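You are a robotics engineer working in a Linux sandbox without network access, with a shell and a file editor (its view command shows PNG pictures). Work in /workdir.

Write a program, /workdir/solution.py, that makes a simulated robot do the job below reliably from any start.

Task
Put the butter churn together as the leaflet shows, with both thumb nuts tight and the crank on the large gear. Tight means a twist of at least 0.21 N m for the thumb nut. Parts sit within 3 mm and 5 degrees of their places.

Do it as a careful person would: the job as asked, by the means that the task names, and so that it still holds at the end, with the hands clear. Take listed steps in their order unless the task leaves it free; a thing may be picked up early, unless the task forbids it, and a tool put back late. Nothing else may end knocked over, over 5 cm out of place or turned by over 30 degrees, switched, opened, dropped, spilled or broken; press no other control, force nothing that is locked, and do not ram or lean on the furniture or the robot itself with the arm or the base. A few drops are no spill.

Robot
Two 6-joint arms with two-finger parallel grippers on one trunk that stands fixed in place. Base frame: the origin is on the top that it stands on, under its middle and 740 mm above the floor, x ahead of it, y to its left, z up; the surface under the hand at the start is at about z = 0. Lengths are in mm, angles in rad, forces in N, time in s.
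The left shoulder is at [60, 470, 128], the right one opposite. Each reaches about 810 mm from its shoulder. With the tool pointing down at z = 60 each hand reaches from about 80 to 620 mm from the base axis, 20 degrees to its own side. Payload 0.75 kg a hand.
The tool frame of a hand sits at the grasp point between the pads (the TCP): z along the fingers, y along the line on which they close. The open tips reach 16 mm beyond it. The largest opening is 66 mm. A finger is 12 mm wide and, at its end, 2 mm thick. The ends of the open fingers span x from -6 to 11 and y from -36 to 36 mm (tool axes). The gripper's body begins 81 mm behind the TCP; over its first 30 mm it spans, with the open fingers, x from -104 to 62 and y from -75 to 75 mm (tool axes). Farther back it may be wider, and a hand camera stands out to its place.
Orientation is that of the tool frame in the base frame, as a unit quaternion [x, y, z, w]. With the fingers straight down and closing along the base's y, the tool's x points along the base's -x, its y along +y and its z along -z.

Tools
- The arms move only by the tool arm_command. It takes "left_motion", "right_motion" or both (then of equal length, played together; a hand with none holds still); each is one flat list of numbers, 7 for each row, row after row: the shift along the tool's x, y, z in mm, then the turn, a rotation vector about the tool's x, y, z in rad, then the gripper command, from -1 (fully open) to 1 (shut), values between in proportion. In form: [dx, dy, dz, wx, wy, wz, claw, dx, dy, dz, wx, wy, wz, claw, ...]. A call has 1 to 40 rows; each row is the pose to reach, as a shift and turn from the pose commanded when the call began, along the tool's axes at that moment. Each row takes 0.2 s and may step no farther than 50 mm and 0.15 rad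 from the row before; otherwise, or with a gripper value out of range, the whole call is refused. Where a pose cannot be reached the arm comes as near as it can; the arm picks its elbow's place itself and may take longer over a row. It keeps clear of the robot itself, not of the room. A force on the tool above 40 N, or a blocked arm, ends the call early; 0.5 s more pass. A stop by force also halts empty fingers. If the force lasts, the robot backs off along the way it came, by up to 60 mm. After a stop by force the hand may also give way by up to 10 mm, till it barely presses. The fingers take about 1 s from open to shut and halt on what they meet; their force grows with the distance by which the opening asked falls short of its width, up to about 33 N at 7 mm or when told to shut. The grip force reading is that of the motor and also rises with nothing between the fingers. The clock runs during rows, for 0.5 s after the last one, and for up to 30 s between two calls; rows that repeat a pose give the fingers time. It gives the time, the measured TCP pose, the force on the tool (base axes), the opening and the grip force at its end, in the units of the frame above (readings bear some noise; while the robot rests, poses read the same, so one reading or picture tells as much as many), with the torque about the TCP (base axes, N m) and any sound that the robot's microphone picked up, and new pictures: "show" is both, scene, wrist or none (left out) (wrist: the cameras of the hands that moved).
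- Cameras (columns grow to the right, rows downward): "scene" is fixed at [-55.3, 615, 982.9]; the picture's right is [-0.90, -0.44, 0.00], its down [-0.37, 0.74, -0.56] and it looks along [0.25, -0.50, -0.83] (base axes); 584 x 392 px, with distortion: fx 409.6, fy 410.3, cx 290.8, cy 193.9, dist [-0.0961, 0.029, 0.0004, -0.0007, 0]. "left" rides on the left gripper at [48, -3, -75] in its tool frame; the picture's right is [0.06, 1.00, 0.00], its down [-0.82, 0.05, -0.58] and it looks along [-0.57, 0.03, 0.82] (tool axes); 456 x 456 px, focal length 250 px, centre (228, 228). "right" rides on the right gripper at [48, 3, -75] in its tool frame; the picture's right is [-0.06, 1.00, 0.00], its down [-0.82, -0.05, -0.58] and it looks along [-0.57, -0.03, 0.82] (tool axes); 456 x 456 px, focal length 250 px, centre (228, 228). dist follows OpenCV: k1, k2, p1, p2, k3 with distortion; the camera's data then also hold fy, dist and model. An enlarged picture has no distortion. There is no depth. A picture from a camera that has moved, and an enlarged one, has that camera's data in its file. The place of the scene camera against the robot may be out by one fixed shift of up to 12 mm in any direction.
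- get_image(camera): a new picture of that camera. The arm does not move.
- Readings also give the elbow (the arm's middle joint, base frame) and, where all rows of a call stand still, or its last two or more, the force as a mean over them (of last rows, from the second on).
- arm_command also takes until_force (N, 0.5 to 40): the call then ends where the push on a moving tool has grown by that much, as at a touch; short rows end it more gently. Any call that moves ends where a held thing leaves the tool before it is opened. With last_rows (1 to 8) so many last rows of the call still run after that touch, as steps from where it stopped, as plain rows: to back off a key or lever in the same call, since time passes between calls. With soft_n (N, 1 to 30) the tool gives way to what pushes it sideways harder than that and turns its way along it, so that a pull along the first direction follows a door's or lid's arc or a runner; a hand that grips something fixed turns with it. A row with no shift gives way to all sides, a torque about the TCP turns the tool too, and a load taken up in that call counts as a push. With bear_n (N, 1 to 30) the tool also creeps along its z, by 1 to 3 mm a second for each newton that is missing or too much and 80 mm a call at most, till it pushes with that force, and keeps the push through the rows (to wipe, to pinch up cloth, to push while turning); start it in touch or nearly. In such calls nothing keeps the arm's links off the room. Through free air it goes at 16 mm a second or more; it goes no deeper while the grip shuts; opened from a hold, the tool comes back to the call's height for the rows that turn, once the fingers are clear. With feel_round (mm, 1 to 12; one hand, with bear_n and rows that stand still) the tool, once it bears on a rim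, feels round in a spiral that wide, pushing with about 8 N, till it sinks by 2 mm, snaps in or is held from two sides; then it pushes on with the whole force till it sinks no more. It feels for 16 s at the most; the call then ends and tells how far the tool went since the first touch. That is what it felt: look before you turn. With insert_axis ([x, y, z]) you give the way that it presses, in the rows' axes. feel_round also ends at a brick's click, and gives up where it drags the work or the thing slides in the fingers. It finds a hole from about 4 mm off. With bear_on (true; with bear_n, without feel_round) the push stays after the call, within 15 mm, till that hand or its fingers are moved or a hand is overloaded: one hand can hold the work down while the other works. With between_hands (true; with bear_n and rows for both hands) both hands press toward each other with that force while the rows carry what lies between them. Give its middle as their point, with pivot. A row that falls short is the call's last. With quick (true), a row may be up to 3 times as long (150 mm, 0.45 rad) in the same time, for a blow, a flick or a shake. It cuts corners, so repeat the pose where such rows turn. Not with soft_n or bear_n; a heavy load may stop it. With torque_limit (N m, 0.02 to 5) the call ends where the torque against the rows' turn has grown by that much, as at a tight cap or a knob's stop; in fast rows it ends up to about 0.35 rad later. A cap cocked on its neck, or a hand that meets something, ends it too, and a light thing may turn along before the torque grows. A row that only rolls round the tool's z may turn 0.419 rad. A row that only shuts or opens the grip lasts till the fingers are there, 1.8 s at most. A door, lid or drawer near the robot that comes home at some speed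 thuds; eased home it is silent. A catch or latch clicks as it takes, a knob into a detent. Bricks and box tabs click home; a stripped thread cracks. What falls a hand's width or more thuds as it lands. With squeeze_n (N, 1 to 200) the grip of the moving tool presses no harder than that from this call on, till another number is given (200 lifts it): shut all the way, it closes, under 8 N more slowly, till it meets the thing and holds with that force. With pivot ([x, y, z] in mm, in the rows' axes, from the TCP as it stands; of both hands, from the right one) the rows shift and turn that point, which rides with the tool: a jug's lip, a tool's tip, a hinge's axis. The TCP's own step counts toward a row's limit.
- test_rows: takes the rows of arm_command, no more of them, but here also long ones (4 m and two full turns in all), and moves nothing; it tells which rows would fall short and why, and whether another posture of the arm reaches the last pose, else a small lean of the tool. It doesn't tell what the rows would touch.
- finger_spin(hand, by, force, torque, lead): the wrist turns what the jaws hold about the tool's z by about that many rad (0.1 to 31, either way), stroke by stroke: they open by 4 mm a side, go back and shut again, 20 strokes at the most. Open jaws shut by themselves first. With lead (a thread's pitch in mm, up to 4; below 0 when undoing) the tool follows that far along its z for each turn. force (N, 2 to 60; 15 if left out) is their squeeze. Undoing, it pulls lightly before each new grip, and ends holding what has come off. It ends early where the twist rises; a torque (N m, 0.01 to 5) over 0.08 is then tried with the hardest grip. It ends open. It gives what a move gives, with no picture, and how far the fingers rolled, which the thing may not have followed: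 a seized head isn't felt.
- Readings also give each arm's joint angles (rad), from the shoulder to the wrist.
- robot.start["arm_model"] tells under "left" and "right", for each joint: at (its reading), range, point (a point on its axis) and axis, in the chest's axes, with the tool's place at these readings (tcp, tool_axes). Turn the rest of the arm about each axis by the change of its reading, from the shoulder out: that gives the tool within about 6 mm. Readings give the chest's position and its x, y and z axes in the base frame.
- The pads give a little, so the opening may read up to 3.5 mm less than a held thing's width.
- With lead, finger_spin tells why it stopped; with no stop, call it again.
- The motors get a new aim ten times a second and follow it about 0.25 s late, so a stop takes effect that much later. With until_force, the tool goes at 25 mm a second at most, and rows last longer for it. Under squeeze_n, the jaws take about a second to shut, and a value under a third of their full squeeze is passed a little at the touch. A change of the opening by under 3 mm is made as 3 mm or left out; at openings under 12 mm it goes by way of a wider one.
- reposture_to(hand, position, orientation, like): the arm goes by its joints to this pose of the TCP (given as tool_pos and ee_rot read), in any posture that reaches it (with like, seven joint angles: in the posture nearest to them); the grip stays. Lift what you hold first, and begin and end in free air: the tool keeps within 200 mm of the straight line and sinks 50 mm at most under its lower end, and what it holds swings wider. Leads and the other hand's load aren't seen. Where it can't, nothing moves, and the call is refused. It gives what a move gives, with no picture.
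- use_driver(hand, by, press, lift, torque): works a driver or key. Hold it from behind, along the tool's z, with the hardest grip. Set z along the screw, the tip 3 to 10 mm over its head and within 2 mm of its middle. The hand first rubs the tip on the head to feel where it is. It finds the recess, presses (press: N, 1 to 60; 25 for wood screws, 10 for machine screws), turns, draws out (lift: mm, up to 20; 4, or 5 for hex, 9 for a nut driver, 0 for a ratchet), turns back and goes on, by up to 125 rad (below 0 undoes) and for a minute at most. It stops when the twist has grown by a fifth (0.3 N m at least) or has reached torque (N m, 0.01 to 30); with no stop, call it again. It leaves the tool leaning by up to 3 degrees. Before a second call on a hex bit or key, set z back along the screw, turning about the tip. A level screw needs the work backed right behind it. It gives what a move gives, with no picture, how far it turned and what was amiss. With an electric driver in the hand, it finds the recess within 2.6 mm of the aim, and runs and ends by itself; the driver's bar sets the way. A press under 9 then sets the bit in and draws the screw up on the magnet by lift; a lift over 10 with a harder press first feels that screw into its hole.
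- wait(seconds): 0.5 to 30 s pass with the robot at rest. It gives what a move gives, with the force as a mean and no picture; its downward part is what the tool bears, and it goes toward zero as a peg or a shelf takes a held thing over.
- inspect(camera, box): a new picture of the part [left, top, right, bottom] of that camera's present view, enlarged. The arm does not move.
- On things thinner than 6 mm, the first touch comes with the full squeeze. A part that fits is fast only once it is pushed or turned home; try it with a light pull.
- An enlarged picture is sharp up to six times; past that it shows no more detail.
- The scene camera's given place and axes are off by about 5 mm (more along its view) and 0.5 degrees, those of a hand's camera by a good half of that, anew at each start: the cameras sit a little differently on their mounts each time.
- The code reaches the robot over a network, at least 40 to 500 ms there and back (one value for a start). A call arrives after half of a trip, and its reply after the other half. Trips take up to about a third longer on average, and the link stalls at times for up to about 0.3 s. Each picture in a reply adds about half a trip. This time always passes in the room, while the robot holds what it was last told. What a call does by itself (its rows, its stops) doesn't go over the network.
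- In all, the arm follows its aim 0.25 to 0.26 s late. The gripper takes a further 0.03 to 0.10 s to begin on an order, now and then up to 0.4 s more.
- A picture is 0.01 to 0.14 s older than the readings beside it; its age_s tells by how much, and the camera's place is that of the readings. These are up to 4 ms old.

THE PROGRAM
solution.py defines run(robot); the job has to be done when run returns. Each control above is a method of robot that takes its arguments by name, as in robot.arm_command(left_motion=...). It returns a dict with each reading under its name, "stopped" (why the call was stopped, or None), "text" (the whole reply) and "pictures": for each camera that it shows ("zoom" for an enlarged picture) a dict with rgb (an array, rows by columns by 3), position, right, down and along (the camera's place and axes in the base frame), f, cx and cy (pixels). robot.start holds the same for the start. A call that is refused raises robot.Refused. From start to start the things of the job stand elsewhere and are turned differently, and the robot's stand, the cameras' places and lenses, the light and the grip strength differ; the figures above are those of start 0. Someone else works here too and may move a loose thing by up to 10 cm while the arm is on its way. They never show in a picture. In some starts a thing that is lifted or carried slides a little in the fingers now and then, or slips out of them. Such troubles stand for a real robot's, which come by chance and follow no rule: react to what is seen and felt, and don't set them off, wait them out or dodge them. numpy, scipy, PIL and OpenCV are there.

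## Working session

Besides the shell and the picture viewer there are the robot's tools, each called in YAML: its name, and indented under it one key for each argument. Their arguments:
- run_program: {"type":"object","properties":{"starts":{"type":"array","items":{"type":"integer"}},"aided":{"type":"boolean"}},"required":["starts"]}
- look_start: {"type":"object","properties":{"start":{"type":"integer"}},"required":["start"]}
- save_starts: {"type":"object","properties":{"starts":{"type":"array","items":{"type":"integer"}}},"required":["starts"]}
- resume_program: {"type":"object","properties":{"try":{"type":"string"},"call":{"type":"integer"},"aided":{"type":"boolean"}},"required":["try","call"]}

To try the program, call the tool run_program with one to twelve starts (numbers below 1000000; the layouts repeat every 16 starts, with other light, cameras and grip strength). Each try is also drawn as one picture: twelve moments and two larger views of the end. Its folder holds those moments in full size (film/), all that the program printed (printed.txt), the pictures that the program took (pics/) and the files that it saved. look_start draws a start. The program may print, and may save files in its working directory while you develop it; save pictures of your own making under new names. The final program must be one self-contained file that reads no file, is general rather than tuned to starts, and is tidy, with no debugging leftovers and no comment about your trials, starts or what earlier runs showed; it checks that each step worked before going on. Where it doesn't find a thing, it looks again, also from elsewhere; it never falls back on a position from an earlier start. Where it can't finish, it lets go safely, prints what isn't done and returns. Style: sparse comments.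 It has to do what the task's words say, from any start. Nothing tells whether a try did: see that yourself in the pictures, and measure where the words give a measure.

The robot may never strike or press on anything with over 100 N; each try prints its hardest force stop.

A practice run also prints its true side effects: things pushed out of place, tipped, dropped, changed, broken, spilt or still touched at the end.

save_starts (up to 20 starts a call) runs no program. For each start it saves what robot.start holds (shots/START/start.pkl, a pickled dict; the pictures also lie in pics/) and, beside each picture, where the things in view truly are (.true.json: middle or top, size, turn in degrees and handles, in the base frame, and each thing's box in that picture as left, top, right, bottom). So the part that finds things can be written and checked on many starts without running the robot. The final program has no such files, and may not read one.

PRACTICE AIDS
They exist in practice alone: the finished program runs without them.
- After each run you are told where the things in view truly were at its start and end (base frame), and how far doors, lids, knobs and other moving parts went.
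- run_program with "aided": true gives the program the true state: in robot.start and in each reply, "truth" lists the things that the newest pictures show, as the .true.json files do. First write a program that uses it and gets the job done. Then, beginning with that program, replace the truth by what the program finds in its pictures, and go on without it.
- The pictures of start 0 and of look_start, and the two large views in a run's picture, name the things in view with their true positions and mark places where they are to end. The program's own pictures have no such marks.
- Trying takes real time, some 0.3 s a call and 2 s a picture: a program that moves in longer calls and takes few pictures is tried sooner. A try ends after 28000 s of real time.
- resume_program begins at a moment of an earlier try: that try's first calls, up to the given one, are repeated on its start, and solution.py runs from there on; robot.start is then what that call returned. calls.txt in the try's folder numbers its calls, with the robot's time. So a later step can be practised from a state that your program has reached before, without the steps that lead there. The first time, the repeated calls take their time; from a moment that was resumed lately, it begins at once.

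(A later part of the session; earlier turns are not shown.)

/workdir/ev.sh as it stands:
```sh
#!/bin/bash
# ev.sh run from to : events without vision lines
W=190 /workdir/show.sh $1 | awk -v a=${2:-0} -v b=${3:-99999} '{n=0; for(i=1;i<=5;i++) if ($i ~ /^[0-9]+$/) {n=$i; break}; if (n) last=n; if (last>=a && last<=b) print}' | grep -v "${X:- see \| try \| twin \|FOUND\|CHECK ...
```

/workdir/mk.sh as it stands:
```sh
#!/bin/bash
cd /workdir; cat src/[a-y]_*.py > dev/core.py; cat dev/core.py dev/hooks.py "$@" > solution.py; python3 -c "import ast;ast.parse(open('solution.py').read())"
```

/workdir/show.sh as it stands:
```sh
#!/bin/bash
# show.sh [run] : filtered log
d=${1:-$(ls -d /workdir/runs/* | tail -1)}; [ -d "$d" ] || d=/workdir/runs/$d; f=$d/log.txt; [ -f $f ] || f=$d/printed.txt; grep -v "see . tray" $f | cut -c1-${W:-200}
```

```bash
cd /workdir && cat src/i_churn.py src/z_run.py dev/main.py dev/hooks.py
```

```text
# ---------------------------------------------------------------- the job

class Churn(Hands):
    LID_Z = SHOULDER_Z - SPIGOT - 0.3
    NUT_DOWN, NUT_START, PITCH = LID_Z + LID_TOP, 154.5, 1.25
    SWING, FACET, TIGHT, AWKWARD = 7 * PI / 8, PI / 4, 0.34, 9.3

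    def __init__(self, robot):
        super().__init__(robot)
        self.stand, self.lid, self.dasher, self.jar, *self.nuts, self.small, self.large, self.crank = self.things[:9]
        self.posts = [-POST_X, POST_X]

    # Bringing a part to its seat.

    def route_of(self, part, seat):
        """A plan, and the place on the table where it is to end if it does not lead to the seat."""
        plan = min((self.plan(arm, part, seat) for arm in self.arms), key=lambda p: p[0])
        if plan[0] > self.AWKWARD:
            cost, first, rest = self.relay(part, seat)
            if cost < plan[0]:
                return first, rest
        if plan[0] == np.inf:
            raise Trouble("the %s cannot be taken hold of" % part.kind)
        return plan, None

    def fetch(self, part, seat):
        """Pick a part up, after righting it or putting it within reach if need be; gives the arm that holds it."""
        for _ in range(5):
            if tilt_of(part.world()) > 35 * DEG:
                self.right(part)
                continue
            (_, hold, grasp, arm), rest = self.route_of(part, seat)
            self.pick(arm, part, hold, grasp, max(seat.entry + 12 if part.fitted else 0, 30))
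            if rest is None:
                return arm
            self.place(arm, rest)
            self.look(arm)
        raise Trouble("the %s cannot be brought within reach" % part.kind)

    def sits(self, arm, part, seat):
        """Look whether a part that has been let go is in its seat."""
        for doubt in (0, 3, 6):
            if doubt:
                part.loosen(spread(doubt, doubt, doubt, 2 * doubt))
                T = self.vantage(arm, seat.centre()[:3, 3], 200 + part.shape.radius, 15 * DEG, RNG.uniform(-PI, PI))
                if T is not None:
                    self.travel(arm, T)
            if self.watch(arm, seat, part)[part]:
                misfit = seat.misfit(part.world())
                if norm(misfit[:3, 3]) < 2.5 and tilt_of(misfit) < 4 * DEG:
                    return True
                if doubt:
                    return False
        self.lose(part, "is not in its place")

    def empty_hands(self):
        for arm in self.arms:
            if arm.held:
                self.set_down(arm)

    def preview(self, part, seat):
        """Study a seat with an empty hand, since the part will hide it."""
        for arm in sorted(self.arms, key=lambda arm: norm(arm.linkage.shoulder - part.world()[:3, 3])):
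            T = self.vantage(arm, seat.centre()[:3, 3], 170 + part.shape.radius + max(seat.entry - 20, 0), 15 * DEG)
            if T is not None:
                self.travel(arm, T)
                self.check_stand(arm)
                if seat.base in (self.dasher, self.large):
                    seat.base.loosen(spread(0.3, 0, 0, 12))
                view = self.close_up(arm, apply(seat.centre(), rod(35 + part.shape.radius, 0, 20)))
                if self.observe(arm, view, seat.base, 3000) is not None:
                    self.orient(arm, view, seat.base)
                    self.observe(arm, view, seat.base)
                return

    def fit(self, part, seat_of):
        """One go at a part; True once it is seen to sit."""
        self.find_missing()
        self.empty_hands()
        self.find_missing()
        self.preview(part, seat_of())
        seat = seat_of()
        arm = self.fetch(part, seat)
        self.place(arm, seat)
        return self.sits(arm, part, seat)

    # The seats.

    def jar_seat(self):
        depth = BASE_Z - RECESS_Z
        return Seat(self.stand, (0, 0, RECESS_Z), depth, [(depth - 0.3, None)])

    def dasher_seat(self):
        return Seat(self.stand, (0, 0, RECESS_Z + JAR_FLOOR), JAR_TOP - JAR_FLOOR)

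    def lid_seat(self):
        shaft = RECESS_Z + JAR_FLOOR + DASHER_TOP - self.LID_Z
        rims = [(shaft - 1.5, self.dasher), (STUD_Z - self.LID_Z - SPIGOT - 1.5, None)]
        return Seat(self.stand, (0, 0, self.LID_Z), shaft, rims, (0, PI))

    def nut_seat(self, post):
        return Seat(self.stand, (post, 0, self.NUT_START), STUD_Z - self.NUT_START, [(STUD_Z - self.NUT_START - 1, None)])

    def small_seat(self):
        height = self.NUT_DOWN - RECESS_Z - JAR_FLOOR
        entry = DASHER_TOP - height
        return Seat(self.dasher, (0, 0, height), entry, [(entry - 0.5, None)], np.arange(4) * PI / 2)

    def large_seat(self):
        phase = (PI - yaw_of(inv(self.lid.world()) @ self.small.world()) * SMALL_TEETH) / LARGE_TEETH
        entry = PIN_TOP - LID_TOP
        return Seat(self.lid, (0, PIN_Y, LID_TOP), entry, [(entry - 0.5, None)], phase + np.arange(LARGE_TEETH) * 2 * PI / LARGE_TEETH)

    def crank_seat(self):
        return Seat(self.large, (0, 0, HUB_TOP), 13.6, [(13, None)], np.arange(4) * PI / 2, flat(CRANK_HOLE, 0, 0))

    # The thumb nuts.

    def spare_reach(self, arm, post):
        T = pose(apply(self.stand.world(), (post, 0, self.NUT_START + 32)) - arm.tool.errors[9:12], pointing(0))
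        return arm.linkage.stretch(T)

    def screwing_arm(self, post):
        return max(self.arms, key=lambda arm: self.spare_reach(arm, post))

    def draw_near(self, k):
        """Slide the stand a little by a stud, if no hand can stand upright over that."""
        self.find_missing()
        post = self.posts[k]
        arm = self.screwing_arm(post)
        spare = self.spare_reach(arm, post)
        if spare > 7:
            return True
        way = (arm.linkage.shoulder - apply(self.stand.world(), (post, 0, 0))) * (1, 1, 0)
        hold = Hold((post, 0, self.NUT_DOWN + 4), 8, spare=18)
        cost, _, grasp, _ = self.plan(arm, self.stand, None, [hold])
        if cost == np.inf:
            raise Trouble("a post is out of reach")
        self.seize(arm, self.stand, hold, grasp)
        start = arm.tool.world()
        arm.straight(pose(way / norm(way) * min(1.1 * (14 - spare), 30)) @ start, 2, False)
        arm.relax()
        arm.grip(hold.opening)
        self.stand.local = pose((arm.tool.world() - start)[:3, 3] * (1, 1, 0)) @ self.stand.local
        self.stand.loosen(spread(2, 0, 0, 6), pose((post, 0, 0)))
        arm.rise(40)
        self.look(arm)
        return False

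    def straddle(self, arm, nut, angle):
        """Stand the open fingers upright round the nut, with the wrist rolled to angle."""
        arm.roll(angle, 0.4)
        for doubt in (1, 0.3):
            self.stand.loosen(spread(doubt, 0, 0, doubt))
            nut.loosen(spread(0, 0.4 * doubt, 0, 8 * doubt))
            if not any(self.watch(arm, self.nut_seat(nut.local[0, 3]), nut).values()):
                self.lose(self.stand, "is not where it was")
            if doubt == 1:
                upright = pointing(yaw_of(arm.tool.world() @ pose(R=rot_y(PI))))
                arm.settle(pose(apply(nut.world(), (0, 0, 21)), upright), 0.8)

    def tighten(self, arm):
        """Turn on in small steps with the hardest grip; gives the greatest twist."""
        arm.grip(0, squeeze_n=200)
        peak = 0.0
        for _ in range(28):
            if peak < self.TIGHT and arm.roll(arm.command[5] + 0.04, 0.02):
                peak = max(peak, arm.twist())
        arm.roll(arm.tool.q[5] + arm.sag[5], 0.1)
        return peak

    def screw(self, k):
        """Run a nut down its stud stroke by stroke, and tighten it."""
        self.find_missing()
        nut, post = self.nuts[k], self.posts[k]
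        arm, hold = self.screwing_arm(post), Hold((0, 0, 5), 27, spare=11, pad=0, leans=[0])
        arm.grip(hold.opening)
        room = self.room(arm)
        T = min((nut.world() @ grasp for _, grasp in hold.grasps()),
                key=lambda T: room.cost(T) + norm(arm.tool.inverse(T) - arm.tool.q))
        self.travel(arm, raised(T, 18))
        self.look(arm)
        self.watch(arm, self.nut_seat(post), nut)
        nut.put(self.stand, flat(post, 0, nut.local[2, 3], yaw_of(nut.local)), spread(0.2, 1, 0.5, 5))
        arm.settle(pose(apply(nut.world(), (0, 0, 34)), T[:3, :3]), 1.5)
        arm.straight(pose(apply(nut.world(), (0, 0, 21)), T[:3, :3]), 5)
        snug = False
        for _ in range(16):
            self.straddle(arm, nut, wrap(arm.tool.q[5], self.FACET) - self.FACET if snug else -self.SWING)
            left, start = nut.local[2, 3] - self.NUT_DOWN, arm.tool.q[5]
            if snug:
                twist = self.tighten(arm)
                done, snug = twist > 0.29 and left < 2, twist > 0.15
            else:
                arm.grip(0, squeeze_n=20)
                done, snug = False, not arm.roll(self.SWING, 0.2 if left > 2.5 else 0.12, torque_limit=0.1)
            turned = arm.tool.q[5] - start
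            nut.local = nut.local @ flat(0, 0, -self.PITCH * turned / (2 * PI), -turned)
            arm.grip(hold.opening)
            if done:
                arm.rise(30)
                arm.zero()
                return True
        raise Trouble("the nut does not come tight")

    # The steps.

    def begin(self):
        for arm in self.arms:
            self.park(arm)
        self.survey(self.things)
        self.things = [thing for thing in self.things if thing.known or thing.kind != "tray"]
        return True

    def fit_lid(self):
        if not self.fit(self.lid, self.lid_seat):
            return False
        shaft = flat(*self.lid.local[:2, 3], RECESS_Z + JAR_FLOOR, yaw_of(self.dasher.local))
        self.dasher.put(self.stand, shaft, spread(0.5, 0.5, 0.1, 4))
        self.posts.sort(key=lambda x: apply(self.stand.world(), (x, 0, 0))[1])
        self.nuts.sort(key=lambda nut: nut.world()[1, 3])
        return True

    def fit_nut(self, k):
        return self.fit(self.nuts[k], partial(self.nut_seat, self.posts[k]))

    def steps(self):
        yield "find the parts", self.begin
        yield "put the jar in the stand", partial(self.fit, self.jar, self.jar_seat)
        yield "put the dasher in the jar", partial(self.fit, self.dasher, self.dasher_seat)
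        yield "put the lid on", self.fit_lid
        for k, which in enumerate(("first", "second")):
            yield "reach the %s stud" % which, partial(self.draw_near, k)
            yield "put on the %s thumb nut" % which, partial(self.fit_nut, k)
            yield "tighten the %s thumb nut" % which, partial(self.screw, k)
        yield "put on the small gear", partial(self.fit, self.small, self.small_seat)
        yield "put on the large gear", partial(self.fit, self.large, self.large_seat)
        yield "put on the crank", partial(self.fit, self.crank, self.crank_seat)

    def recover(self):
        """After a mishap: find out what the hands still hold, and bring them clear."""
        for arm in self.arms:
            if arm.held and arm.width < 1.5:
                arm.held.forget()
                arm.held = None
            if arm.held or arm.tool.world()[2, 3] < 300:
                arm.relax()
                if not arm.held and arm.opening == 0:
                    arm.grip(min(arm.width + 14, arm.WIDEST))
                arm.rise(40)

    def persist(self, name, attempt, goes=8):
        """Try a step till it is seen to have worked, each time a little differently."""
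        mishap = False
        for go in range(goes):
            self.whim = min(go, 2)
            try:
                if mishap:
                    self.recover()
                mishap = False
                if attempt():
                    return
            except (Trouble, self.robot.Refused) as trouble:
                print("Could not yet %s: %s" % (name, trouble))
                mishap = True
        raise Halt("no try worked")

    def withdraw(self):
        """Set down whatever is still held, and bring both hands clear."""
        self.recover()
        if self.whim < 2:
            self.empty_hands()
        for arm in self.arms:
            if arm.held:
                self.let_down(arm)
            self.park(arm)
        return True


def run(robot):
    churn = Churn(robot)
    steps = list(churn.steps())
    try:
        while steps:
            churn.persist(*steps[0])
            del steps[0]
    except Halt as halt:
        print("Stopped, as %s. Not done: %s." % (halt, "; ".join(name for name, _ in steps)))
    try:
        churn.persist("withdraw", churn.withdraw, 4)
    except Halt:
        print("The hands could not be brought to rest.")
    if not steps:
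        print("The churn is assembled.")
RESUME = None
KEYS = 'survey jar dasher lid reach0 nut0 screw0 reach1 nut1 screw1 smallgear largegear crank'.split()
def run(robot):
    try:
        go(robot)
    except Exception:
        import traceback; print(traceback.format_exc()); _print('FAILED', TROUBLES, traceback.format_exc()[-300:])
        _pk.dump(DUMP, open('matches.pkl', 'wb'))
def go(robot):
    if RESUME:
        B = restore(robot, '/workdir/runs/%s/ck_%s.pkl' % RESUME); skip = RESUME[1]
    else:
        B = Churn(Logged(robot)); skip = None
    for key, (name, step) in zip(KEYS, B.steps()):
        if skip:
            if key == skip: skip = None
            continue
        print('=== STEP', name, B.robot.n)
        B.persist(name, step)
        checkpoint(B, key)
        if key == globals().get('STOP'): return
    B.persist('withdraw', B.withdraw, 4)
    _print('DONE', B.robot.n, 'calls, clock', B.robot.last['clock'], 'troubles', TROUBLES)


# ================= dev hooks
import pickle as _pk, time as _tm, os as _os
_print = print
_log = [None]
def print(*a, **k):
    if _log[0] is None: _log[0] = open('log.txt', 'w', buffering=1)
    _print(*a, file=_log[0], **k)
np.set_printoptions(precision=2, suppress=True, linewidth=170)
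NAMES={'churn stand':'stand','churn jar':'jar','churn dasher':'dasher','churn lid':'lid','small gear':'small gear','large gear':'large gear','churn crank':'crank','thumb nut':'nut','grey prep tray':'tray','teal prep tray':'tray'}
class Logged:
    def __init__(s, robot, n=0):
        s.r = robot; s.start = robot.start; s.Refused = robot.Refused; s.n = n; s.truth = {}; s.note(robot.start); s.last = robot.start
    def note(s, o):
        for t in o.get('truth') or []:
            if t['name'] in NAMES:
                key = t['name'] + (str(t['centre'][1] > 100) if t['name'] == 'thumb nut' else '')
                s.truth[key] = t
    def __getattr__(s, name):
        f = getattr(s.r, name)
        def g(**kw):
            s.n += 1
            out = f(**kw); s.note(out); s.last = out
            if out.get('stopped'): print('  !! STOP', s.n, out['stopped'])
            extra = [l for l in out['text'].split('\n') if not l.startswith(('clock', 'left_', 'right_', 'chest', 'left joints', 'right joints', 'truth')) and 'times; it has' not in l]
            if extra and name not in ('get_image', 'inspect'): print('  >>', s.n, name, ' | '.join(extra)[:500])
            return out
        return g
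    def __getstate__(s): return {}
    def __setstate__(s, d): pass
def P6(T):
    if T[2, 2] < 0.8: return '(%.1f %.1f %.1f | TILT %.0f toward %.0f)' % (*T[:3, 3], tilt_of(T) / DEG, np.arctan2(T[1, 2], T[0, 2]) / DEG)
    return '(%.1f %.1f %.1f | %.1f %.1f yaw %.1f)' % (*T[:3, 3], *np.degrees(T[:2, 2]), np.degrees(yaw_of(T)))
DRAW = True
_cnt = [0]
_match0 = Bench.match
def _match(self, arm, view, thing, tries):
    m = _match0(self, arm, view, thing, tries)
    if len(m.edges) >= 30:
        d = step_of(inv(m.guess) @ m.T)
        print('    %d see %s %s f%d n%d q%.2f m%.2f' % (self.robot.n, arm.side[0], thing.kind, view.f, len(m.edges), m.quality, m.crown), d[:3], np.degrees(d[3:]))
        overlay(self, view, m)
        DUMP.append((thing.kind, m.T, m.quality, view.f, int(view.rgb.sum()), self.robot.n, arm.side, thing.parent is arm.tool, thing.fitted, m.edges))
    return m
DUMP = []
def overlay(self, view, m):
    if not hasattr(view, 'ov'): view.ov = cv2.resize(view.rgb, None, fx=2, fy=2, interpolation=cv2.INTER_CUBIC); view.n = self.robot.n
    for u in view.pixels(apply(m.T, m.edges[:, :3])):
        cv2.circle(view.ov, (int(u[0] * 32 + 8), int(u[1] * 32 + 8)), 14, (0, 255, 0) if m.quality > .55 else (255, 0, 255), -1, cv2.LINE_AA, 4)
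    cv2.imwrite('ov%04d.jpg' % view.n, view.ov[..., ::-1], [1, 88])
Bench.match = _match
import sys as _sys, types as _ty
def _module():
    m = _ty.ModuleType('churn'); _sys.modules['churn'] = m
    for k, v in list(globals().items()):
        if isinstance(v, type) and v.__module__ in (__name__, 'churn'): v.__module__ = 'churn'; setattr(m, k, v)
def checkpoint(obj, name):
    _module(); _pk.dump(MOVES, open('moves.pkl', 'wb'))
    _pk.dump((obj, obj.robot.n), open('ck_%s.pkl' % name, 'wb')); print('== CHECKPOINT', name, 'call', obj.robot.n)
def restore(robot, path):
    _module()
    obj, n = _pk.load(open(path, 'rb')); r = Logged(robot, n); obj.robot = r
    for a in obj.arms: a.robot = r; a.__dict__.setdefault('friction', np.ones(6))
    for t in obj.things: t.shape = SHAPES[t.kind]; t.__dict__.setdefault('strayed', False)
    return obj
def seed_truth(B):
    for key, t in B.robot.truth.items():
        if key in B.seeded: continue
        th = next(x for x in B.things if x.kind == NAMES[t['name']] and not x.known); B.seeded[key] = th
        z = 4 if th.kind not in ('stand', 'tray') and t['foot_top_z'][0] > 2 else 0
        big = th.kind in ('stand', 'tray')
        th.put(None, flat(*t['centre'][:2], z, t['yaw'] * DEG), spread(1, .1 if big else .5, .03 if big else .5, 1)); th.known = True
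MOVES = []
_follow0 = Arm.follow
def _follow(self, path, pace=28.0, learn=True):
    q0, c0, s0 = self.tool.q.copy(), self.command.copy(), self.sag.copy()
    r = _follow0(self, path, pace, learn)
    MOVES.append((self.side, self.robot.n, q0, c0, s0, np.array(path[-1]), self.command.copy(), self.tool.q.copy(), learn, self.held.kind if self.held else None, self.friction.copy(), self.reply[self.side + '_force'], self.reply[self.side + '_torque']))
    if VERBOSE: print('      %d want' % self.robot.n, ((path[-1] - q0) * 1000).round(0), 'miss', ((self.tool.q - path[-1]) * 1000).round(1), 'e', ((self.command - self.tool.q) * 1000).round(0))
    return r
VERBOSE = False
Arm.follow = _follow
_dip0 = Hands.dip
def _dip(self, arm, seat, yaw, height):
    o = self.offset(arm, seat, yaw); r = _dip0(self, arm, seat, yaw, height); n = self.offset(arm, seat, yaw)
    print('    %d dip to %.1f from' % (self.robot.n, height), o * (1, 1, 1, 57.3), 'got', n * (1, 1, 1, 57.3), )
    return r
Hands.dip = _dip
_trial0 = Search.trial
def _trial(self, arm, view, thing, T, slack, *a):
    m = _trial0(self, arm, view, thing, T, slack, *a)
    if TRIES and view.f > 260 and (slack > 1 and m.quality > .45): print('      %d try %s f%d n%d q%.2f c%.2f' % (self.robot.n, thing.kind, view.f, len(m.edges), m.quality, m.crown), P6(arm.camera.world() @ m.T))
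    return m
Search.trial = _trial
_twin0 = Search.best_twin
def _twin(self, arm, view, thing, T):
    m = _twin0(self, arm, view, thing, T)
    if TRIES: print('      %d twin %s q%.2f c%.2f' % (self.robot.n, thing.kind, m.quality, m.crown), P6(arm.camera.world() @ m.T))
    return m
Search.best_twin = _twin
_spot0 = Search.spot
def _spot(self, arm, view, thing):
    r = _spot0(self, arm, view, thing)
    if r: print('  %d FOUND %s' % (self.robot.n, thing.kind), P6(thing.world()))
    return r
Search.spot = _spot
def errors(B):
    out = []
    for t in B.things:
        tr = [x for x in B.robot.truth.values() if NAMES[x['name']] == t.kind]
        if not t.known or not tr: out.append('%s %s' % (t.kind, 'MISSING' if not t.known else '?')); continue
        W = t.world(); x = min(tr, key=lambda x: norm(W[:2, 3] - x['centre'][:2]))
        out.append('%s %.0f/%.0f' % (t.kind[:5], norm(W[:2, 3] - x['centre'][:2]), wrap(yaw_of(W) / DEG - x['yaw'], t.shape.period / DEG or 1)))
    return ' '.join(out)
TROUBLES = []
_tinit = Trouble.__init__
def _ti(self, *a):
    _tinit(self, *a); TROUBLES.append(a[0][:60]); print('  ## TROUBLE', *a)
Trouble.__init__ = _ti
def trace(cls, name, fmt):
    f = getattr(cls, name)
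    def g(self, *a, **k):
        r = f(self, *a, **k); print('  [%s] %d' % (name, self.robot.n), fmt(self, r, *a)); return r
    setattr(cls, name, g)
trace(Hands, 'plan', lambda s, r, arm, part, *a: '%s %s cost %.1f' % (arm.side, part.kind, r[0]) + (' lean %.0f yaw %.0f' % (180 - tilt_of(r[2]) / DEG, yaw_of(part.world() @ r[2] @ pose(R=rot_y(PI))) / DEG) if r[1] else ''))
trace(Hands, 'seize', lambda s, r, arm, part, hold, grasp: 'w %.1f gf %.1f' % (arm.width, arm.reply[arm.side + '_grip_force']) + ' off %s' % (step_of(inv(part.world() @ grasp) @ arm.tool.world()) * (1, 1, 1, 57, 57, 57)))
trace(Hands, 'gauge', lambda s, r, arm: '%s w %.1f in hand %s' % (r, arm.width, P6(inv(arm.held.local) @ pose(R=rot_y(PI)))))
trace(Hands, 'lower', lambda s, r, arm, seat, yaw: P6(seat.misfit(arm.held.world())))
trace(Hands, 'approach', lambda s, r, arm, seat: P6(seat.misfit(arm.held.world())) + ' want yaw %.0f' % (r / DEG))
trace(Churn, 'sits', lambda s, r, arm, part, seat: '%s %s %s' % (part.kind, r, P6(seat.misfit(part.world()))))
trace(Churn, 'tighten', lambda s, r, arm: 'peak %.2f w %.1f' % (r, arm.width))
trace(Hands, 'scrub', lambda s, r, arm, seat, yaw, h, rad: 'r %.1f %s' % (rad, s.offset(arm, seat, yaw) * (1, 1, 1, 57.3)))
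TRIES = False
_examine0 = Search.examine
def _examine(self, arm, zoom, thing, guesses):
    m = _examine0(self, arm, zoom, thing, guesses); overlay(self, zoom, m)
    print('    %d examine %s f%d n%d q%.2f' % (self.robot.n, thing.kind, zoom.f, len(m.edges), m.quality), P6(arm.camera.world() @ m.T))
    if thing.strayed: _pk.dump((self, arm.side, zoom.rgb, zoom.f, zoom.centre, self.things.index(thing), guesses), open('ex%04d.pkl' % self.robot.n, 'wb')) if _module() is None else 0
    return m
Search.examine = _examine
_route0 = Room.route
def _route(self, goal):
    t0 = _tm.process_time()
    try:
        r = _route0(self, goal)
    except Trouble:
        _module(); _pk.dump((self, goal), open('route%04d.pkl' % self.arm.robot.n, 'wb')); raise
    if _tm.process_time() - t0 > 3: print('  slow route %.1f s' % (_tm.process_time() - t0), len(r)); _module(); _pk.dump((self, goal), open('slow%04d.pkl' % self.arm.robot.n, 'wb'))
    return r
Room.route = _route
```

```bash
cd /workdir && cp -r src tmp/src_043 && sed -i 's/except (Trouble, self.robot.Refused) as trouble:/except (Trouble, ValueError, self.robot.Refused) as trouble:/' src/i_churn.py && ./mk.sh dev/main.py && ./ev.sh 043_start61 | tail -50
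```

```text
=== STEP put on the second thumb nut 402
    405 examine nut f1499 n212 q0.89 (399.5 247.6 19.9 | TILT 180 toward 19)
  [plan] 409 left nut cost 18.0 lean 142 yaw 47
  [plan] 409 right nut cost inf
  [seize] 424 w 25.1 gf 22.9 off [-1.08  0.12 -1.34 -0.08 -0.24  0.04]
  [gauge] 426 True w 25.1 in hand (-6.7 2.3 -3.3 | TILT 141 toward 161)
  [gauge] 430 True w 25.1 in hand (-6.9 2.5 -3.5 | TILT 141 toward 160)
  [approach] 433 (-0.5 0.5 14.9 | -0.2 0.4 yaw -120.3) want yaw 240
  [lower] 439 (-1.2 -0.1 -1.2 | 0.3 0.4 yaw -120.3)
    447 examine nut f1499 n184 q0.92 (175.9 126.6 12.7 | TILT 90 toward -138)
  [plan] 447 left nut cost 11.0 lean 78 yaw 42
  [plan] 447 right nut cost 10.6 lean 78 yaw 42
  [seize] 461 w 26.7 gf 23.2 off [ 0.31 -1.09 -1.06  0.47  0.12  0.09]
  [gauge] 462 True w 26.7 in hand (-12.2 1.6 10.2 | TILT 78 toward 173)
  slow route 3.1 s 6
  [gauge] 469 True w 25.1 in hand (-16.4 2.2 12.9 | TILT 82 toward 172)
  [approach] 472 (0.1 0.5 15.5 | 0.2 -0.1 yaw 30.2) want yaw 30
  [lower] 478 (0.1 1.2 -1.1 | -0.1 -0.3 yaw 30.0)
    488 examine nut f1499 n148 q1.00 (193.5 -152.4 1.4 | -0.4 0.7 yaw 15.3)
  [plan] 488 left nut cost inf
  [plan] 488 right nut cost 7.9 lean 24 yaw -60
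  [seize] 501 w 25.1 gf 22.8 off [ 0.03  0.45 -0.28 -0.23 -0.05  0.24]
  [gauge] 503 True w 25.1 in hand (0.9 -6.3 21.0 | 3.4 -22.5 yaw -81.6)
  [gauge] 507 True w 25.1 in hand (0.8 -6.1 22.3 | 2.9 -21.6 yaw -82.4)
  [approach] 512 (0.5 -0.3 12.7 | -0.0 0.2 yaw -29.9) want yaw 330
    515 dip to 3.5 from [-0.6  -0.31 15.06 -0.06] got [ 1.74  0.04 10.08 -0.09]
  [scrub] 516 r 1.0 [ 3.39  1.25 10.17 -0.08]
    517 dip to 13.7 from [ 3.39  1.25 10.17 -0.08] got [ 3.11  1.13 15.08 -0.27]
    524 dip to 3.5 from [-0.06 -0.16 14.75 -0.12] got [-0.32  0.27  1.45  0.03]
  [lower] 526 (0.2 0.4 1.1 | 0.1 -0.3 yaw -30.1)
  [sits] 530 nut True (-0.2 0.2 1.1 | -0.0 0.3 yaw -30.1)
=== STEP tighten the second thumb nut 530
  !! STOP 611 stopped in row 20 (left hand): the torque grew by the amount asked; the commanded pose is now the measured one
  [tighten] 625 peak 0.34 w 25.1
```

run_program:
  starts: [71,72,73,74,75,76,77,78,79,80]

```text
start 71: the program ran to its end; ended at 1227 s after 765 calls; force stops 0; side effects: none; picture: runs/044_start71/film.png
truly, at the start (base frame, mm): churn stand middle [293.0, 128.0, 82.0], turned 177.0 degrees; churn jar middle [239.0, 362.0, 64.0], turned 170.0 degrees; churn dasher middle [370.0, 382.0, 77.0], turned -45.0 degrees; churn lid middle [382.0, -249.0, 22.0], turned -92.0 degrees; small gear middle [290.0, -231.0, 14.0], turned -92.0 degrees; large gear middle [285.0, -158.0, 22.0], turned 174.0 degrees; churn crank middle [218.0, -200.0, 26.0], turned -104.0 degrees; thumb nut middle [292.0, -311.0, 12.0], turned 88.0 degrees; churn leaflet middle [563.0, 80.0, 133.0], turned -90.0 degrees; grey prep tray middle [320.0, -247.0, 6.0], turned -92.0 degrees; teal prep tray middle [310.0, 423.0, 6.0], turned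 -97.0 degrees
truly, at the end (base frame, mm): churn stand middle [292.0, 137.0, 82.0], turned 176.0 degrees; churn jar middle [291.0, 137.0, 76.0], turned 157.0 degrees; churn dasher middle [292.0, 137.0, 95.0], turned -50.0 degrees; churn lid middle [291.0, 137.0, 148.0], turned 176.0 degrees; small gear middle [292.0, 137.0, 158.0], turned -140.0 degrees; large gear middle [289.0, 97.0, 166.0], turned 132.0 degrees; churn crank middle [306.0, 77.0, 191.0], turned -48.0 degrees; thumb nut middle [207.0, 143.0, 155.0], turned -35.0 degrees; thumb nut middle [376.0, 131.0, 155.0], turned 67.0 degrees; napkin middle [276.0, -534.0, 18.0], its own corners [[254.0, -535.0, 1.0], [209.0, -607.0, 1.0], [303.0, -536.0, 1.0], [311.0, -410.0, 3.0]], 23% lying open; teal prep tray middle [310.0, 423.0, 6.0], turned -97.0 degrees; grey prep tray middle [319.0, -247.0, 6.0], turned -92.0 degrees
DONE 765 calls, clock 1226.7 troubles ['the nut is not where it was', 'the left arm was stopped: stopped in row 7 (left hand): the ']

start 72: the program ran to its end; ended at 1305 s after 679 calls; force stops 0; side effects: none; picture: runs/044_start72/film.png
truly, at the start (base frame, mm): churn stand middle [408.0, -63.0, 82.0], turned -76.0 degrees; churn jar middle [406.0, 306.0, 64.0], turned -65.0 degrees; churn dasher middle [249.0, 379.0, 77.0], turned -85.0 degrees; churn lid middle [430.0, -340.0, 22.0], turned -90.0 degrees; small gear middle [334.0, -398.0, 14.0], turned 14.0 degrees; large gear middle [298.0, -265.0, 22.0], turned -90.0 degrees; churn crank middle [277.0, -402.0, 26.0], turned 81.0 degrees; thumb nut middle [307.0, 277.0, 12.0], turned 42.0 degrees; thumb nut middle [343.0, -448.0, 12.0], turned 106.0 degrees; teal prep tray middle [333.0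, 333.0, 6.0], turned -65.0 degrees; grey prep tray middle [368.0, -340.0, 6.0], turned -90.0 degrees
truly, at the end (base frame, mm): churn stand middle [404.0, -42.0, 82.0], turned -69.0 degrees; churn jar middle [405.0, -43.0, 76.0], turned -153.0 degrees; churn dasher middle [405.0, -42.0, 95.0], turned 140.0 degrees; churn lid middle [405.0, -41.0, 148.0], turned -69.0 degrees; small gear middle [405.0, -42.0, 158.0], turned 50.0 degrees; large gear middle [442.0, -27.0, 166.0], turned -16.0 degrees; churn crank middle [435.0, -52.0, 191.0], turned -106.0 degrees; thumb nut middle [374.0, 38.0, 155.0], turned 23.0 degrees; thumb nut middle [434.0, -121.0, 155.0], turned -148.0 degrees; napkin middle [326.0, -634.0, 18.0], its own corners [[304.0, -635.0, 1.0], [259.0, -707.0, 1.0], [353.0, -636.0, 1.0], [361.0, -510.0, 3.0]], 23% lying open; teal prep tray middle [333.0, 333.0, 6.0], turned -65.0 degrees; grey prep tray middle [368.0, -340.0, 6.0], turned -90.0 degrees
DONE 679 calls, clock 1304.4 troubles ['the small gear is not where it was']

start 73: the program ran to its end; ended at 973 s after 611 calls; force stops 0; side effects: none; picture: runs/044_start73/film.png
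truly, at the start (base frame, mm): churn stand middle [358.0, 29.0, 82.0], turned 40.0 degrees; churn jar middle [427.0, 288.0, 64.0], turned -91.0 degrees; churn dasher middle [407.0, 419.0, 77.0], turned -148.0 degrees; churn lid middle [430.0, -340.0, 22.0], turned -90.0 degrees; small gear middle [338.0, -325.0, 14.0], turned -90.0 degrees; large gear middle [278.0, -257.0, 22.0], turned 103.0 degrees; churn crank middle [196.0, -346.0, 22.0], turned -73.0 degrees; thumb nut middle [342.0, 319.0, 12.0], turned -111.0 degrees; thumb nut middle [338.0, -390.0, 12.0], turned -174.0 degrees; grey prep tray middle [368.0, -340.0, 6.0], turned -90.0 degrees; churn leaflet middle [613.0, -20.0, 133.0], turned -90.0 degrees; teal prep tray middle [373.0, 344.0, 6.0], turned -91.0 degrees
truly, at the end (base frame, mm): churn stand middle [356.0, 32.0, 82.0], turned 44.0 degrees; churn jar middle [355.0, 31.0, 76.0], turned -130.0 degrees; churn dasher middle [356.0, 31.0, 95.0], turned 119.0 degrees; churn lid middle [355.0, 31.0, 148.0], turned -136.0 degrees; small gear middle [356.0, 32.0, 158.0], turned -151.0 degrees; large gear middle [383.0, 2.0, 166.0], turned 158.0 degrees; churn crank middle [393.0, 27.0, 191.0], turned 68.0 degrees; thumb nut middle [417.0, 91.0, 155.0], turned -139.0 degrees; thumb nut middle [295.0, -28.0, 155.0], turned -154.0 degrees; napkin middle [326.0, -634.0, 18.0], its own corners [[304.0, -635.0, 1.0], [259.0, -707.0, 1.0], [353.0, -636.0, 1.0], [361.0, -510.0, 3.0]], 23% lying open; teal prep tray middle [373.0, 344.0, 6.0], turned -91.0 degrees; grey prep tray middle [367.0, -336.0, 6.0], turned -89.0 degrees
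DONE 611 calls, clock 972.6 troubles ['the lid is not where it was']

start 74: the program ran to its end; ended at 1072 s after 683 calls; force stops 0; side effects: none; picture: runs/044_start74/film.png
truly, at the start (base frame, mm): churn stand middle [416.0, -24.0, 82.0], turned 97.0 degrees; churn jar middle [423.0, 295.0, 64.0], turned -90.0 degrees; churn dasher middle [292.0, 358.0, 77.0], turned -19.0 degrees; churn lid middle [431.0, -292.0, 22.0], turned -89.0 degrees; small gear middle [339.0, -279.0, 14.0], turned -89.0 degrees; large gear middle [298.0, -219.0, 22.0], turned -89.0 degrees; churn crank middle [185.0, -251.0, 22.0], turned 100.0 degrees; thumb nut middle [473.0, 403.0, 12.0], turned 160.0 degrees; thumb nut middle [345.0, -358.0, 12.0], turned 91.0 degrees; grey prep tray middle [369.0, -293.0, 6.0], turned -89.0 degrees; napkin middle [326.0, -584.0, 18.0], its own corners [[304.0, -585.0, 1.0], [258.0, -657.0, 1.0], [353.0, -586.0, 1.0], [361.0, -460.0, 3.0]], 23% lying open; teal prep tray middle [368.0, 350.0, 6.0], turned -90.0 degrees
truly, at the end (base frame, mm): churn stand middle [415.0, -21.0, 82.0], turned 95.0 degrees; churn jar middle [416.0, -21.0, 76.0], turned -146.0 degrees; churn dasher middle [416.0, -20.0, 95.0], turned -109.0 degrees; churn lid middle [416.0, -20.0, 148.0], turned -85.0 degrees; small gear middle [416.0, -20.0, 158.0], turned 162.0 degrees; large gear middle [457.0, -17.0, 166.0], turned -10.0 degrees; churn crank middle [452.0, -43.0, 191.0], turned -101.0 degrees; thumb nut middle [409.0, 64.0, 155.0], turned 47.0 degrees; thumb nut middle [422.0, -105.0, 155.0], turned 40.0 degrees; napkin middle [326.0, -584.0, 18.0], its own corners [[304.0, -585.0, 1.0], [258.0, -657.0, 1.0], [353.0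, -586.0, 1.0], [361.0, -460.0, 3.0]], 23% lying open; teal prep tray middle [368.0, 350.0, 6.0], turned -90.0 degrees; grey prep tray middle [369.0, -293.0, 6.0], turned -89.0 degrees
DONE 683 calls, clock 1071.7 troubles ['the dasher is not where it was']

start 75: the program ran to its end; ended at 1293 s after 688 calls; force stops 0; side effects: none; picture: runs/044_start75/film.png
truly, at the start (base frame, mm): churn stand middle [415.0, -12.0, 82.0], turned 87.0 degrees; churn jar middle [407.0, 275.0, 64.0], turned -77.0 degrees; churn dasher middle [255.0, 376.0, 77.0], turned -179.0 degrees; churn lid middle [432.0, -349.0, 22.0], turned -92.0 degrees; small gear middle [337.0, -344.0, 14.0], turned 126.0 degrees; large gear middle [302.0, -270.0, 22.0], turned -92.0 degrees; churn crank middle [106.0, -318.0, 22.0], turned 127.0 degrees; thumb nut middle [393.0, 358.0, 12.0], turned -145.0 degrees; thumb nut middle [343.0, -412.0, 12.0], turned 88.0 degrees; grey prep tray middle [370.0, -347.0, 6.0], turned -92.0 degrees; napkin middle [326.0, -634.0, 18.0], its own corners [[304.0, -635.0, 1.0], [259.0, -707.0, 1.0], [353.0, -636.0, 1.0], [361.0, -510.0, 3.0]], 23% lying open; teal prep tray middle [341.0, 316.0, 6.0], turned -77.0 degrees
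truly, at the end (base frame, mm): churn stand middle [409.0, -13.0, 82.0], turned 85.0 degrees; churn jar middle [409.0, -13.0, 76.0], turned -175.0 degrees; churn dasher middle [410.0, -12.0, 95.0], turned 103.0 degrees; churn lid middle [410.0, -13.0, 148.0], turned -95.0 degrees; small gear middle [410.0, -12.0, 158.0], turned -75.0 degrees; large gear middle [450.0, -16.0, 166.0], turned -161.0 degrees; churn crank middle [425.0, -24.0, 191.0], turned -161.0 degrees; thumb nut middle [417.0, 72.0, 155.0], turned -142.0 degrees; thumb nut middle [402.0, -98.0, 155.0], turned 80.0 degrees; napkin middle [326.0, -634.0, 18.0], its own corners [[304.0, -635.0, 1.0], [259.0, -707.0, 1.0], [353.0, -636.0, 1.0], [361.0, -510.0, 3.0]], 23% lying open; grey prep tray middle [370.0, -347.0, 6.0], turned -92.0 degrees; teal prep tray middle [341.0, 316.0, 6.0], turned -77.0 degrees
DONE 688 calls, clock 1293.3 troubles ['the left arm was stopped: stopped in row 5 (left hand): the ', 'the dasher is not where it was']

start 76: the program ran to its end; ended at 904 s after 511 calls; force stops 2, the hardest at 47 N; side effects: none; picture: runs/044_start76/film.png
truly, at the start (base frame, mm): churn stand middle [344.0, 41.0, 82.0], turned -53.0 degrees; churn jar middle [426.0, 279.0, 64.0], turned -86.0 degrees; churn dasher middle [295.0, 329.0, 77.0], turned -30.0 degrees; churn lid middle [427.0, -305.0, 22.0], turned -94.0 degrees; small gear middle [337.0, -313.0, 14.0], turned -92.0 degrees; large gear middle [303.0, -239.0, 22.0], turned -124.0 degrees; churn crank middle [195.0, -327.0, 22.0], turned -25.0 degrees; thumb nut middle [448.0, 399.0, 12.0], turned 116.0 degrees; thumb nut middle [336.0, -363.0, 12.0], turned 86.0 degrees; grey prep tray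 middle [366.0, -300.0, 6.0], turned -94.0 degrees; teal prep tray middle [367.0, 329.0, 6.0], turned -86.0 degrees; napkin middle [326.0, -584.0, 18.0], its own corners [[304.0, -585.0, 1.0], [258.0, -657.0, 1.0], [353.0, -586.0, 1.0], [361.0, -460.0, 3.0]], 23% lying open; churn leaflet middle [613.0, 30.0, 133.0], turned -90.0 degrees
truly, at the end (base frame, mm): churn stand middle [342.0, 36.0, 82.0], turned -56.0 degrees; churn jar middle [344.0, 37.0, 76.0], turned -138.0 degrees; churn dasher middle [343.0, 36.0, 95.0], turned -56.0 degrees; churn lid middle [342.0, 36.0, 148.0], turned -56.0 degrees; small gear middle [337.0, -313.0, 14.0], turned -92.0 degrees; large gear middle [303.0, -239.0, 22.0], turned -124.0 degrees; churn crank middle [197.0, -316.0, 10.0], turned -5.0 degrees; thumb nut middle [448.0, 399.0, 12.0], turned 116.0 degrees; thumb nut middle [390.0, -34.0, 163.0], turned 65.0 degrees; teal prep tray middle [367.0, 329.0, 6.0], turned -86.0 degrees; napkin middle [326.0, -584.0, 18.0], its own corners [[304.0, -585.0, 1.0], [258.0, -657.0, 1.0], [353.0, -586.0, 1.0], [361.0, -460.0, 3.0]], 23% lying open
FAILED ['the nut is not where it was', 'the small gear is not where it was', 'the stand is not where it was', 'the right arm was stopped: stopped in row 21 (right hand): t', 'the right arm was stopped: out of reach', 'the right arm was stopped: stopped in row 25 (right hand): t', 'the right arm was stopped: out of reach', 'the right arm was stopped: out of reach', 'the right arm was stopped: out of reach', 'the right arm was stopped: out of reach', 'the right arm was stopped: out of reach'] Traceback (most recent call last):
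  File "solution.py", line 2176, in run
    go(robot)
    ~~^^^^^^^
  File "solution.py", line 2190, in go
    B.persist(name, step)
    ~~~~~~~~~^^^^^^^^^^^^
  File "solution.py", line 2009, in persist
    raise Halt("no try worked")
churn.Halt: no try worked

start 77: the program ran to its end; ended at 1106 s after 531 calls; force stops 0; side effects: none; picture: runs/044_start77/film.png
truly, at the start (base frame, mm): churn stand middle [296.0, -18.0, 82.0], turned -146.0 degrees; churn jar middle [247.0, 202.0, 64.0], turned 77.0 degrees; churn dasher middle [302.0, 348.0, 77.0], turned -57.0 degrees; churn lid middle [374.0, -319.0, 22.0], turned -88.0 degrees; small gear middle [282.0, -307.0, 14.0], turned -88.0 degrees; large gear middle [240.0, -248.0, 22.0], turned -88.0 degrees; churn crank middle [229.0, -374.0, 26.0], turned -88.0 degrees; thumb nut middle [401.0, 263.0, 12.0], turned 70.0 degrees; thumb nut middle [287.0, -406.0, 12.0], turned -143.0 degrees; teal prep tray middle [307.0, 266.0, 6.0], turned -89.0 degrees; grey prep tray middle [312.0, -321.0, 6.0], turned -88.0 degrees; churn leaflet middle [563.0, -44.0, 133.0], turned -93.0 degrees; napkin middle [276.0, -634.0, 18.0], its own corners [[254.0, -635.0, 1.0], [208.0, -707.0, 1.0], [303.0, -636.0, 1.0], [311.0, -510.0, 3.0]], 23% lying open
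truly, at the end (base frame, mm): churn stand middle [296.0, -16.0, 82.0], turned -145.0 degrees; churn jar middle [297.0, -17.0, 76.0], turned 98.0 degrees; churn dasher middle [298.0, -15.0, 95.0], turned -70.0 degrees; churn lid middle [297.0, -15.0, 148.0], turned -145.0 degrees; small gear middle [297.0, -16.0, 158.0], turned -70.0 degrees; large gear middle [320.0, -48.0, 166.0], turned -74.0 degrees; churn crank middle [345.0, -40.0, 191.0], turned 16.0 degrees; thumb nut middle [366.0, 33.0, 155.0], turned -17.0 degrees; thumb nut middle [226.0, -64.0, 155.0], turned -118.0 degrees; napkin middle [276.0, -634.0, 18.0], its own corners [[254.0, -635.0, 1.0], [208.0, -707.0, 1.0], [303.0, -636.0, 1.0], [311.0, -510.0, 3.0]], 23% lying open; grey prep tray middle [312.0, -321.0, 6.0], turned -88.0 degrees; teal prep tray middle [307.0, 266.0, 6.0], turned -89.0 degrees
DONE 531 calls, clock 1105.7 troubles []

start 78: the program ran to its end; ended at 1285 s after 690 calls; force stops 0; side effects: none; picture: runs/044_start78/film.png
truly, at the start (base frame, mm): churn stand middle [340.0, 73.0, 82.0], turned -145.0 degrees; churn jar middle [384.0, 331.0, 64.0], turned -100.0 degrees; churn dasher middle [390.0, 458.0, 77.0], turned 178.0 degrees; churn lid middle [430.0, -240.0, 22.0], turned -90.0 degrees; small gear middle [338.0, -225.0, 14.0], turned -90.0 degrees; large gear middle [298.0, -165.0, 22.0], turned -90.0 degrees; churn crank middle [167.0, -242.0, 22.0], turned -48.0 degrees; thumb nut middle [337.0, -288.0, 12.0], turned 9.0 degrees; grey prep tray middle [368.0, -240.0, 6.0], turned -90.0 degrees; churn leaflet middle [603.0, 141.0, 133.0], turned -90.0 degrees; teal prep tray middle [340.0, 394.0, 6.0], turned -100.0 degrees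; napkin middle [326.0, -534.0, 18.0], its own corners [[304.0, -535.0, 1.0], [259.0, -607.0, 1.0], [353.0, -536.0, 1.0], [361.0, -410.0, 3.0]], 23% lying open
truly, at the end (base frame, mm): churn stand middle [335.0, 78.0, 82.0], turned -147.0 degrees; churn jar middle [336.0, 78.0, 76.0], turned -149.0 degrees; churn dasher middle [335.0, 78.0, 95.0], turned 120.0 degrees; churn lid middle [335.0, 78.0, 147.0], turned -147.0 degrees; small gear middle [335.0, 79.0, 157.0], turned 30.0 degrees; large gear middle [357.0, 45.0, 166.0], turned -6.0 degrees; churn crank middle [354.0, 18.0, 191.0], turned -96.0 degrees; thumb nut middle [406.0, 124.0, 155.0], turned -45.0 degrees; thumb nut middle [264.0, 32.0, 155.0], turned 53.0 degrees; napkin middle [326.0, -534.0, 18.0], its own corners [[304.0, -535.0, 1.0], [259.0, -607.0, 1.0], [353.0, -536.0, 1.0], [361.0, -410.0, 3.0]], 23% lying open; teal prep tray middle [340.0, 394.0, 6.0], turned -100.0 degrees; grey prep tray middle [368.0, -240.0, 6.0], turned -90.0 degrees
DONE 690 calls, clock 1285.3 troubles ['the right arm was stopped: stopped in row 7 (right hand): th', 'the right arm was stopped: stopped in row 8 (right hand): th', 'the right arm was stopped: stopped in row 1 (right hand): th']

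start 79: the program ran to its end; ended at 1168 s after 647 calls; force stops 0; side effects: none; picture: runs/044_start79/film.png
truly, at the start (base frame, mm): churn stand middle [333.0, -42.0, 82.0], turned -3.0 degrees; churn jar middle [395.0, 276.0, 64.0], turned -100.0 degrees; churn dasher middle [289.0, 366.0, 77.0], turned -29.0 degrees; churn lid middle [430.0, -340.0, 22.0], turned -90.0 degrees; small gear middle [338.0, -325.0, 14.0], turned -90.0 degrees; large gear middle [298.0, -265.0, 22.0], turned -90.0 degrees; churn crank middle [166.0, -324.0, 22.0], turned -83.0 degrees; thumb nut middle [395.0, 382.0, 12.0], turned -170.0 degrees; thumb nut middle [343.0, -405.0, 12.0], turned 90.0 degrees; grey prep tray middle [368.0, -340.0, 6.0], turned -90.0 degrees; teal prep tray middle [351.0, 340.0, 6.0], turned -100.0 degrees; napkin middle [326.0, -634.0, 18.0], its own corners [[304.0, -635.0, 1.0], [258.0, -707.0, 1.0], [353.0, -636.0, 1.0], [361.0, -510.0, 3.0]], 23% lying open
truly, at the end (base frame, mm): churn stand middle [331.0, -65.0, 82.0], turned -13.0 degrees; churn jar middle [332.0, -65.0, 76.0], turned 157.0 degrees; churn dasher middle [331.0, -66.0, 95.0], turned -58.0 degrees; churn lid middle [331.0, -66.0, 148.0], turned 166.0 degrees; small gear middle [331.0, -67.0, 158.0], turned -58.0 degrees; large gear middle [321.0, -105.0, 166.0], turned -51.0 degrees; churn crank middle [342.0, -89.0, 191.0], turned 39.0 degrees; thumb nut middle [248.0, -46.0, 155.0], turned 147.0 degrees; thumb nut middle [414.0, -85.0, 155.0], turned 11.0 degrees; napkin middle [326.0, -634.0, 18.0], its own corners [[304.0, -635.0, 1.0], [258.0, -707.0, 1.0], [353.0, -636.0, 1.0], [361.0, -510.0, 3.0]], 23% lying open; teal prep tray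 middle [351.0, 340.0, 6.0], turned -100.0 degrees; grey prep tray middle [368.0, -340.0, 6.0], turned -90.0 degrees
DONE 647 calls, clock 1167.8 troubles ['the dasher is not where it was']

start 80: the program ran to its end; ended at 994 s after 591 calls; force stops 0; side effects: none; picture: runs/044_start80/film.png
truly, at the start (base frame, mm): churn stand middle [304.0, 27.0, 82.0], turned 6.0 degrees; churn jar middle [445.0, 377.0, 64.0], turned -89.0 degrees; churn dasher middle [311.0, 461.0, 77.0], turned 52.0 degrees; churn lid middle [441.0, -282.0, 22.0], turned 81.0 degrees; small gear middle [338.0, -225.0, 14.0], turned -90.0 degrees; large gear middle [298.0, -165.0, 22.0], turned -90.0 degrees; churn crank middle [153.0, -281.0, 22.0], turned -26.0 degrees; thumb nut middle [475.0, 462.0, 12.0], turned -84.0 degrees; thumb nut middle [279.0, -348.0, 12.0], turned -24.0 degrees; grey prep tray middle [368.0, -240.0, 6.0], turned -90.0 degrees; churn leaflet middle [613.0, 80.0, 133.0], turned -90.0 degrees; napkin middle [326.0, -534.0, 18.0], its own corners [[304.0, -535.0, 1.0], [258.0, -607.0, 1.0], [353.0, -536.0, 1.0], [361.0, -410.0, 3.0]], 23% lying open; teal prep tray middle [389.0, 432.0, 6.0], turned -89.0 degrees
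truly, at the end (base frame, mm): churn stand middle [303.0, 41.0, 82.0], turned 9.0 degrees; churn jar middle [303.0, 40.0, 76.0], turned -117.0 degrees; churn dasher middle [304.0, 40.0, 95.0], turned 36.0 degrees; churn lid middle [304.0, 41.0, 148.0], turned 9.0 degrees; small gear middle [304.0, 40.0, 158.0], turned 125.0 degrees; large gear middle [298.0, 81.0, 166.0], turned -151.0 degrees; churn crank middle [275.0, 68.0, 191.0], turned -151.0 degrees; thumb nut middle [387.0, 55.0, 155.0], turned 155.0 degrees; thumb nut middle [220.0, 28.0, 155.0], turned 88.0 degrees; napkin middle [326.0, -534.0, 18.0], its own corners [[304.0, -535.0, 1.0], [258.0, -607.0, 1.0], [353.0, -536.0, 1.0], [361.0, -410.0, 3.0]], 23% lying open; teal prep tray middle [389.0, 432.0, 6.0], turned -89.0 degrees; grey prep tray middle [368.0, -240.0, 6.0], turned -90.0 degrees
DONE 591 calls, clock 993.5 troubles ['the nut is not where it was']
```

```bash
cd /workdir && C=230 ./ev.sh 044_start76 | awk '/first thumb nut/{f=1} f' | head -90
```

```text
=== STEP put on the first thumb nut 244
  [plan] 248 left nut cost inf
  [plan] 248 right nut cost 4.0 lean 12 yaw 70
  ## TROUBLE the small gear is not where it was
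Could not yet put on the first thumb nut: the small gear is not where it was
    260 examine small gear f1499 n256 q0.93 (338.7 -312.2 2.8 | -0.6 0.0 yaw 88.6)
  [plan] 264 left nut cost inf
  [plan] 264 right nut cost 4.1 lean 12 yaw 10
  [seize] 275 w 25.1 gf 28.0 off [-0.04  0.73  0.19 -0.25  0.26  0.19]
  [gauge] 277 True w 25.1 in hand (-4.3 0.7 20.2 | -11.7 1.8 yaw -11.3)
  [gauge] 281 True w 25.1 in hand (-4.4 0.6 20.3 | -11.7 1.4 yaw -10.4)
  ## TROUBLE the stand is not where it was
Could not yet put on the first thumb nut: the stand is not where it was
    407 examine stand f651 n398 q0.93 (341.7 35.7 0.1 | -0.4 0.1 yaw -55.4)
  [gauge] 412 True w 25.0 in hand (-8.2 1.3 22.7 | -24.7 3.9 yaw -9.4)
  [approach] 415 (-1.0 0.4 15.1 | -0.2 0.4 yaw 119.9) want yaw 120
  [lower] 421 (0.5 1.2 -0.5 | 0.1 -0.3 yaw 119.7)
    429 examine nut f1499 n148 q1.00 (200.5 -149.1 -0.3 | -0.7 0.4 yaw 28.9)
  [plan] 433 left nut cost 9.1 lean 24 yaw -46
  [plan] 433 right nut cost 5.3 lean 12 yaw 164
  [seize] 444 w 25.2 gf 28.7 off [ 0.65 -0.19 -0.    0.12 -0.17 -0.03]
  [gauge] 446 True w 25.2 in hand (2.7 -3.2 20.8 | 8.2 -8.5 yaw 133.4)
  [gauge] 450 True w 25.2 in hand (2.7 -3.2 20.8 | 8.1 -8.5 yaw 132.9)
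  [approach] 453 (-0.1 -0.2 13.0 | 0.1 -0.1 yaw -29.8) want yaw 330
    454 dip to 3.5 from [-0.1  -0.23 12.96  0.17] got [-0.22 -0.52  3.79  0.14]
  [lower] 456 (-0.0 -0.6 -0.3 | 0.0 0.0 yaw -29.9)
  [sits] 460 nut True (-0.1 -0.6 -0.4 | -0.0 -0.2 yaw -29.3)
=== STEP tighten the first thumb nut 460
  !! STOP 487 stopped in row 21 (right hand): the force on the tool passed its limit at 47 N (the readings are from after the stop); the commanded pose is now the measured one
  ## TROUBLE the right arm was stopped: stopped in row 21 (right hand): the force on the tool passed its limit at 47 N (the readings are from after the stop); the commanded pose is now the m
Could not yet tighten the first thumb nut: the right arm was stopped: stopped in row 21 (right hand): the force on the tool passed its limit at 47 N (the readings are from after the stop); t
  ## TROUBLE the right arm was stopped: out of reach
Could not yet tighten the first thumb nut: the right arm was stopped: out of reach
  !! STOP 495 stopped in row 25 (right hand): the force on the tool passed its limit at 45 N (the readings are from after the stop); the commanded pose is now the measured one
  ## TROUBLE the right arm was stopped: stopped in row 25 (right hand): the force on the tool passed its limit at 45 N (the readings are from after the stop); the commanded pose is now the m
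Could not yet tighten the first thumb nut: the right arm was stopped: stopped in row 25 (right hand): the force on the tool passed its limit at 45 N (the readings are from after the stop); t
  ## TROUBLE the right arm was stopped: out of reach
Could not yet tighten the first thumb nut: the right arm was stopped: out of reach
  ## TROUBLE the right arm was stopped: out of reach
Could not yet tighten the first thumb nut: the right arm was stopped: out of reach
  ## TROUBLE the right arm was stopped: out of reach
Could not yet tighten the first thumb nut: the right arm was stopped: out of reach
  ## TROUBLE the right arm was stopped: out of reach
Could not yet tighten the first thumb nut: the right arm was stopped: out of reach
  ## TROUBLE the right arm was stopped: out of reach
Could not yet tighten the first thumb nut: the right arm was stopped: out of reach
Traceback (most recent call last):
  File "solution.py", line 2176, in run
    go(robot)
    ~~^^^^^^^
  File "solution.py", line 2190, in go
    B.persist(name, step)
    ~~~~~~~~~^^^^^^^^^^^^
  File "solution.py", line 2009, in persist
```

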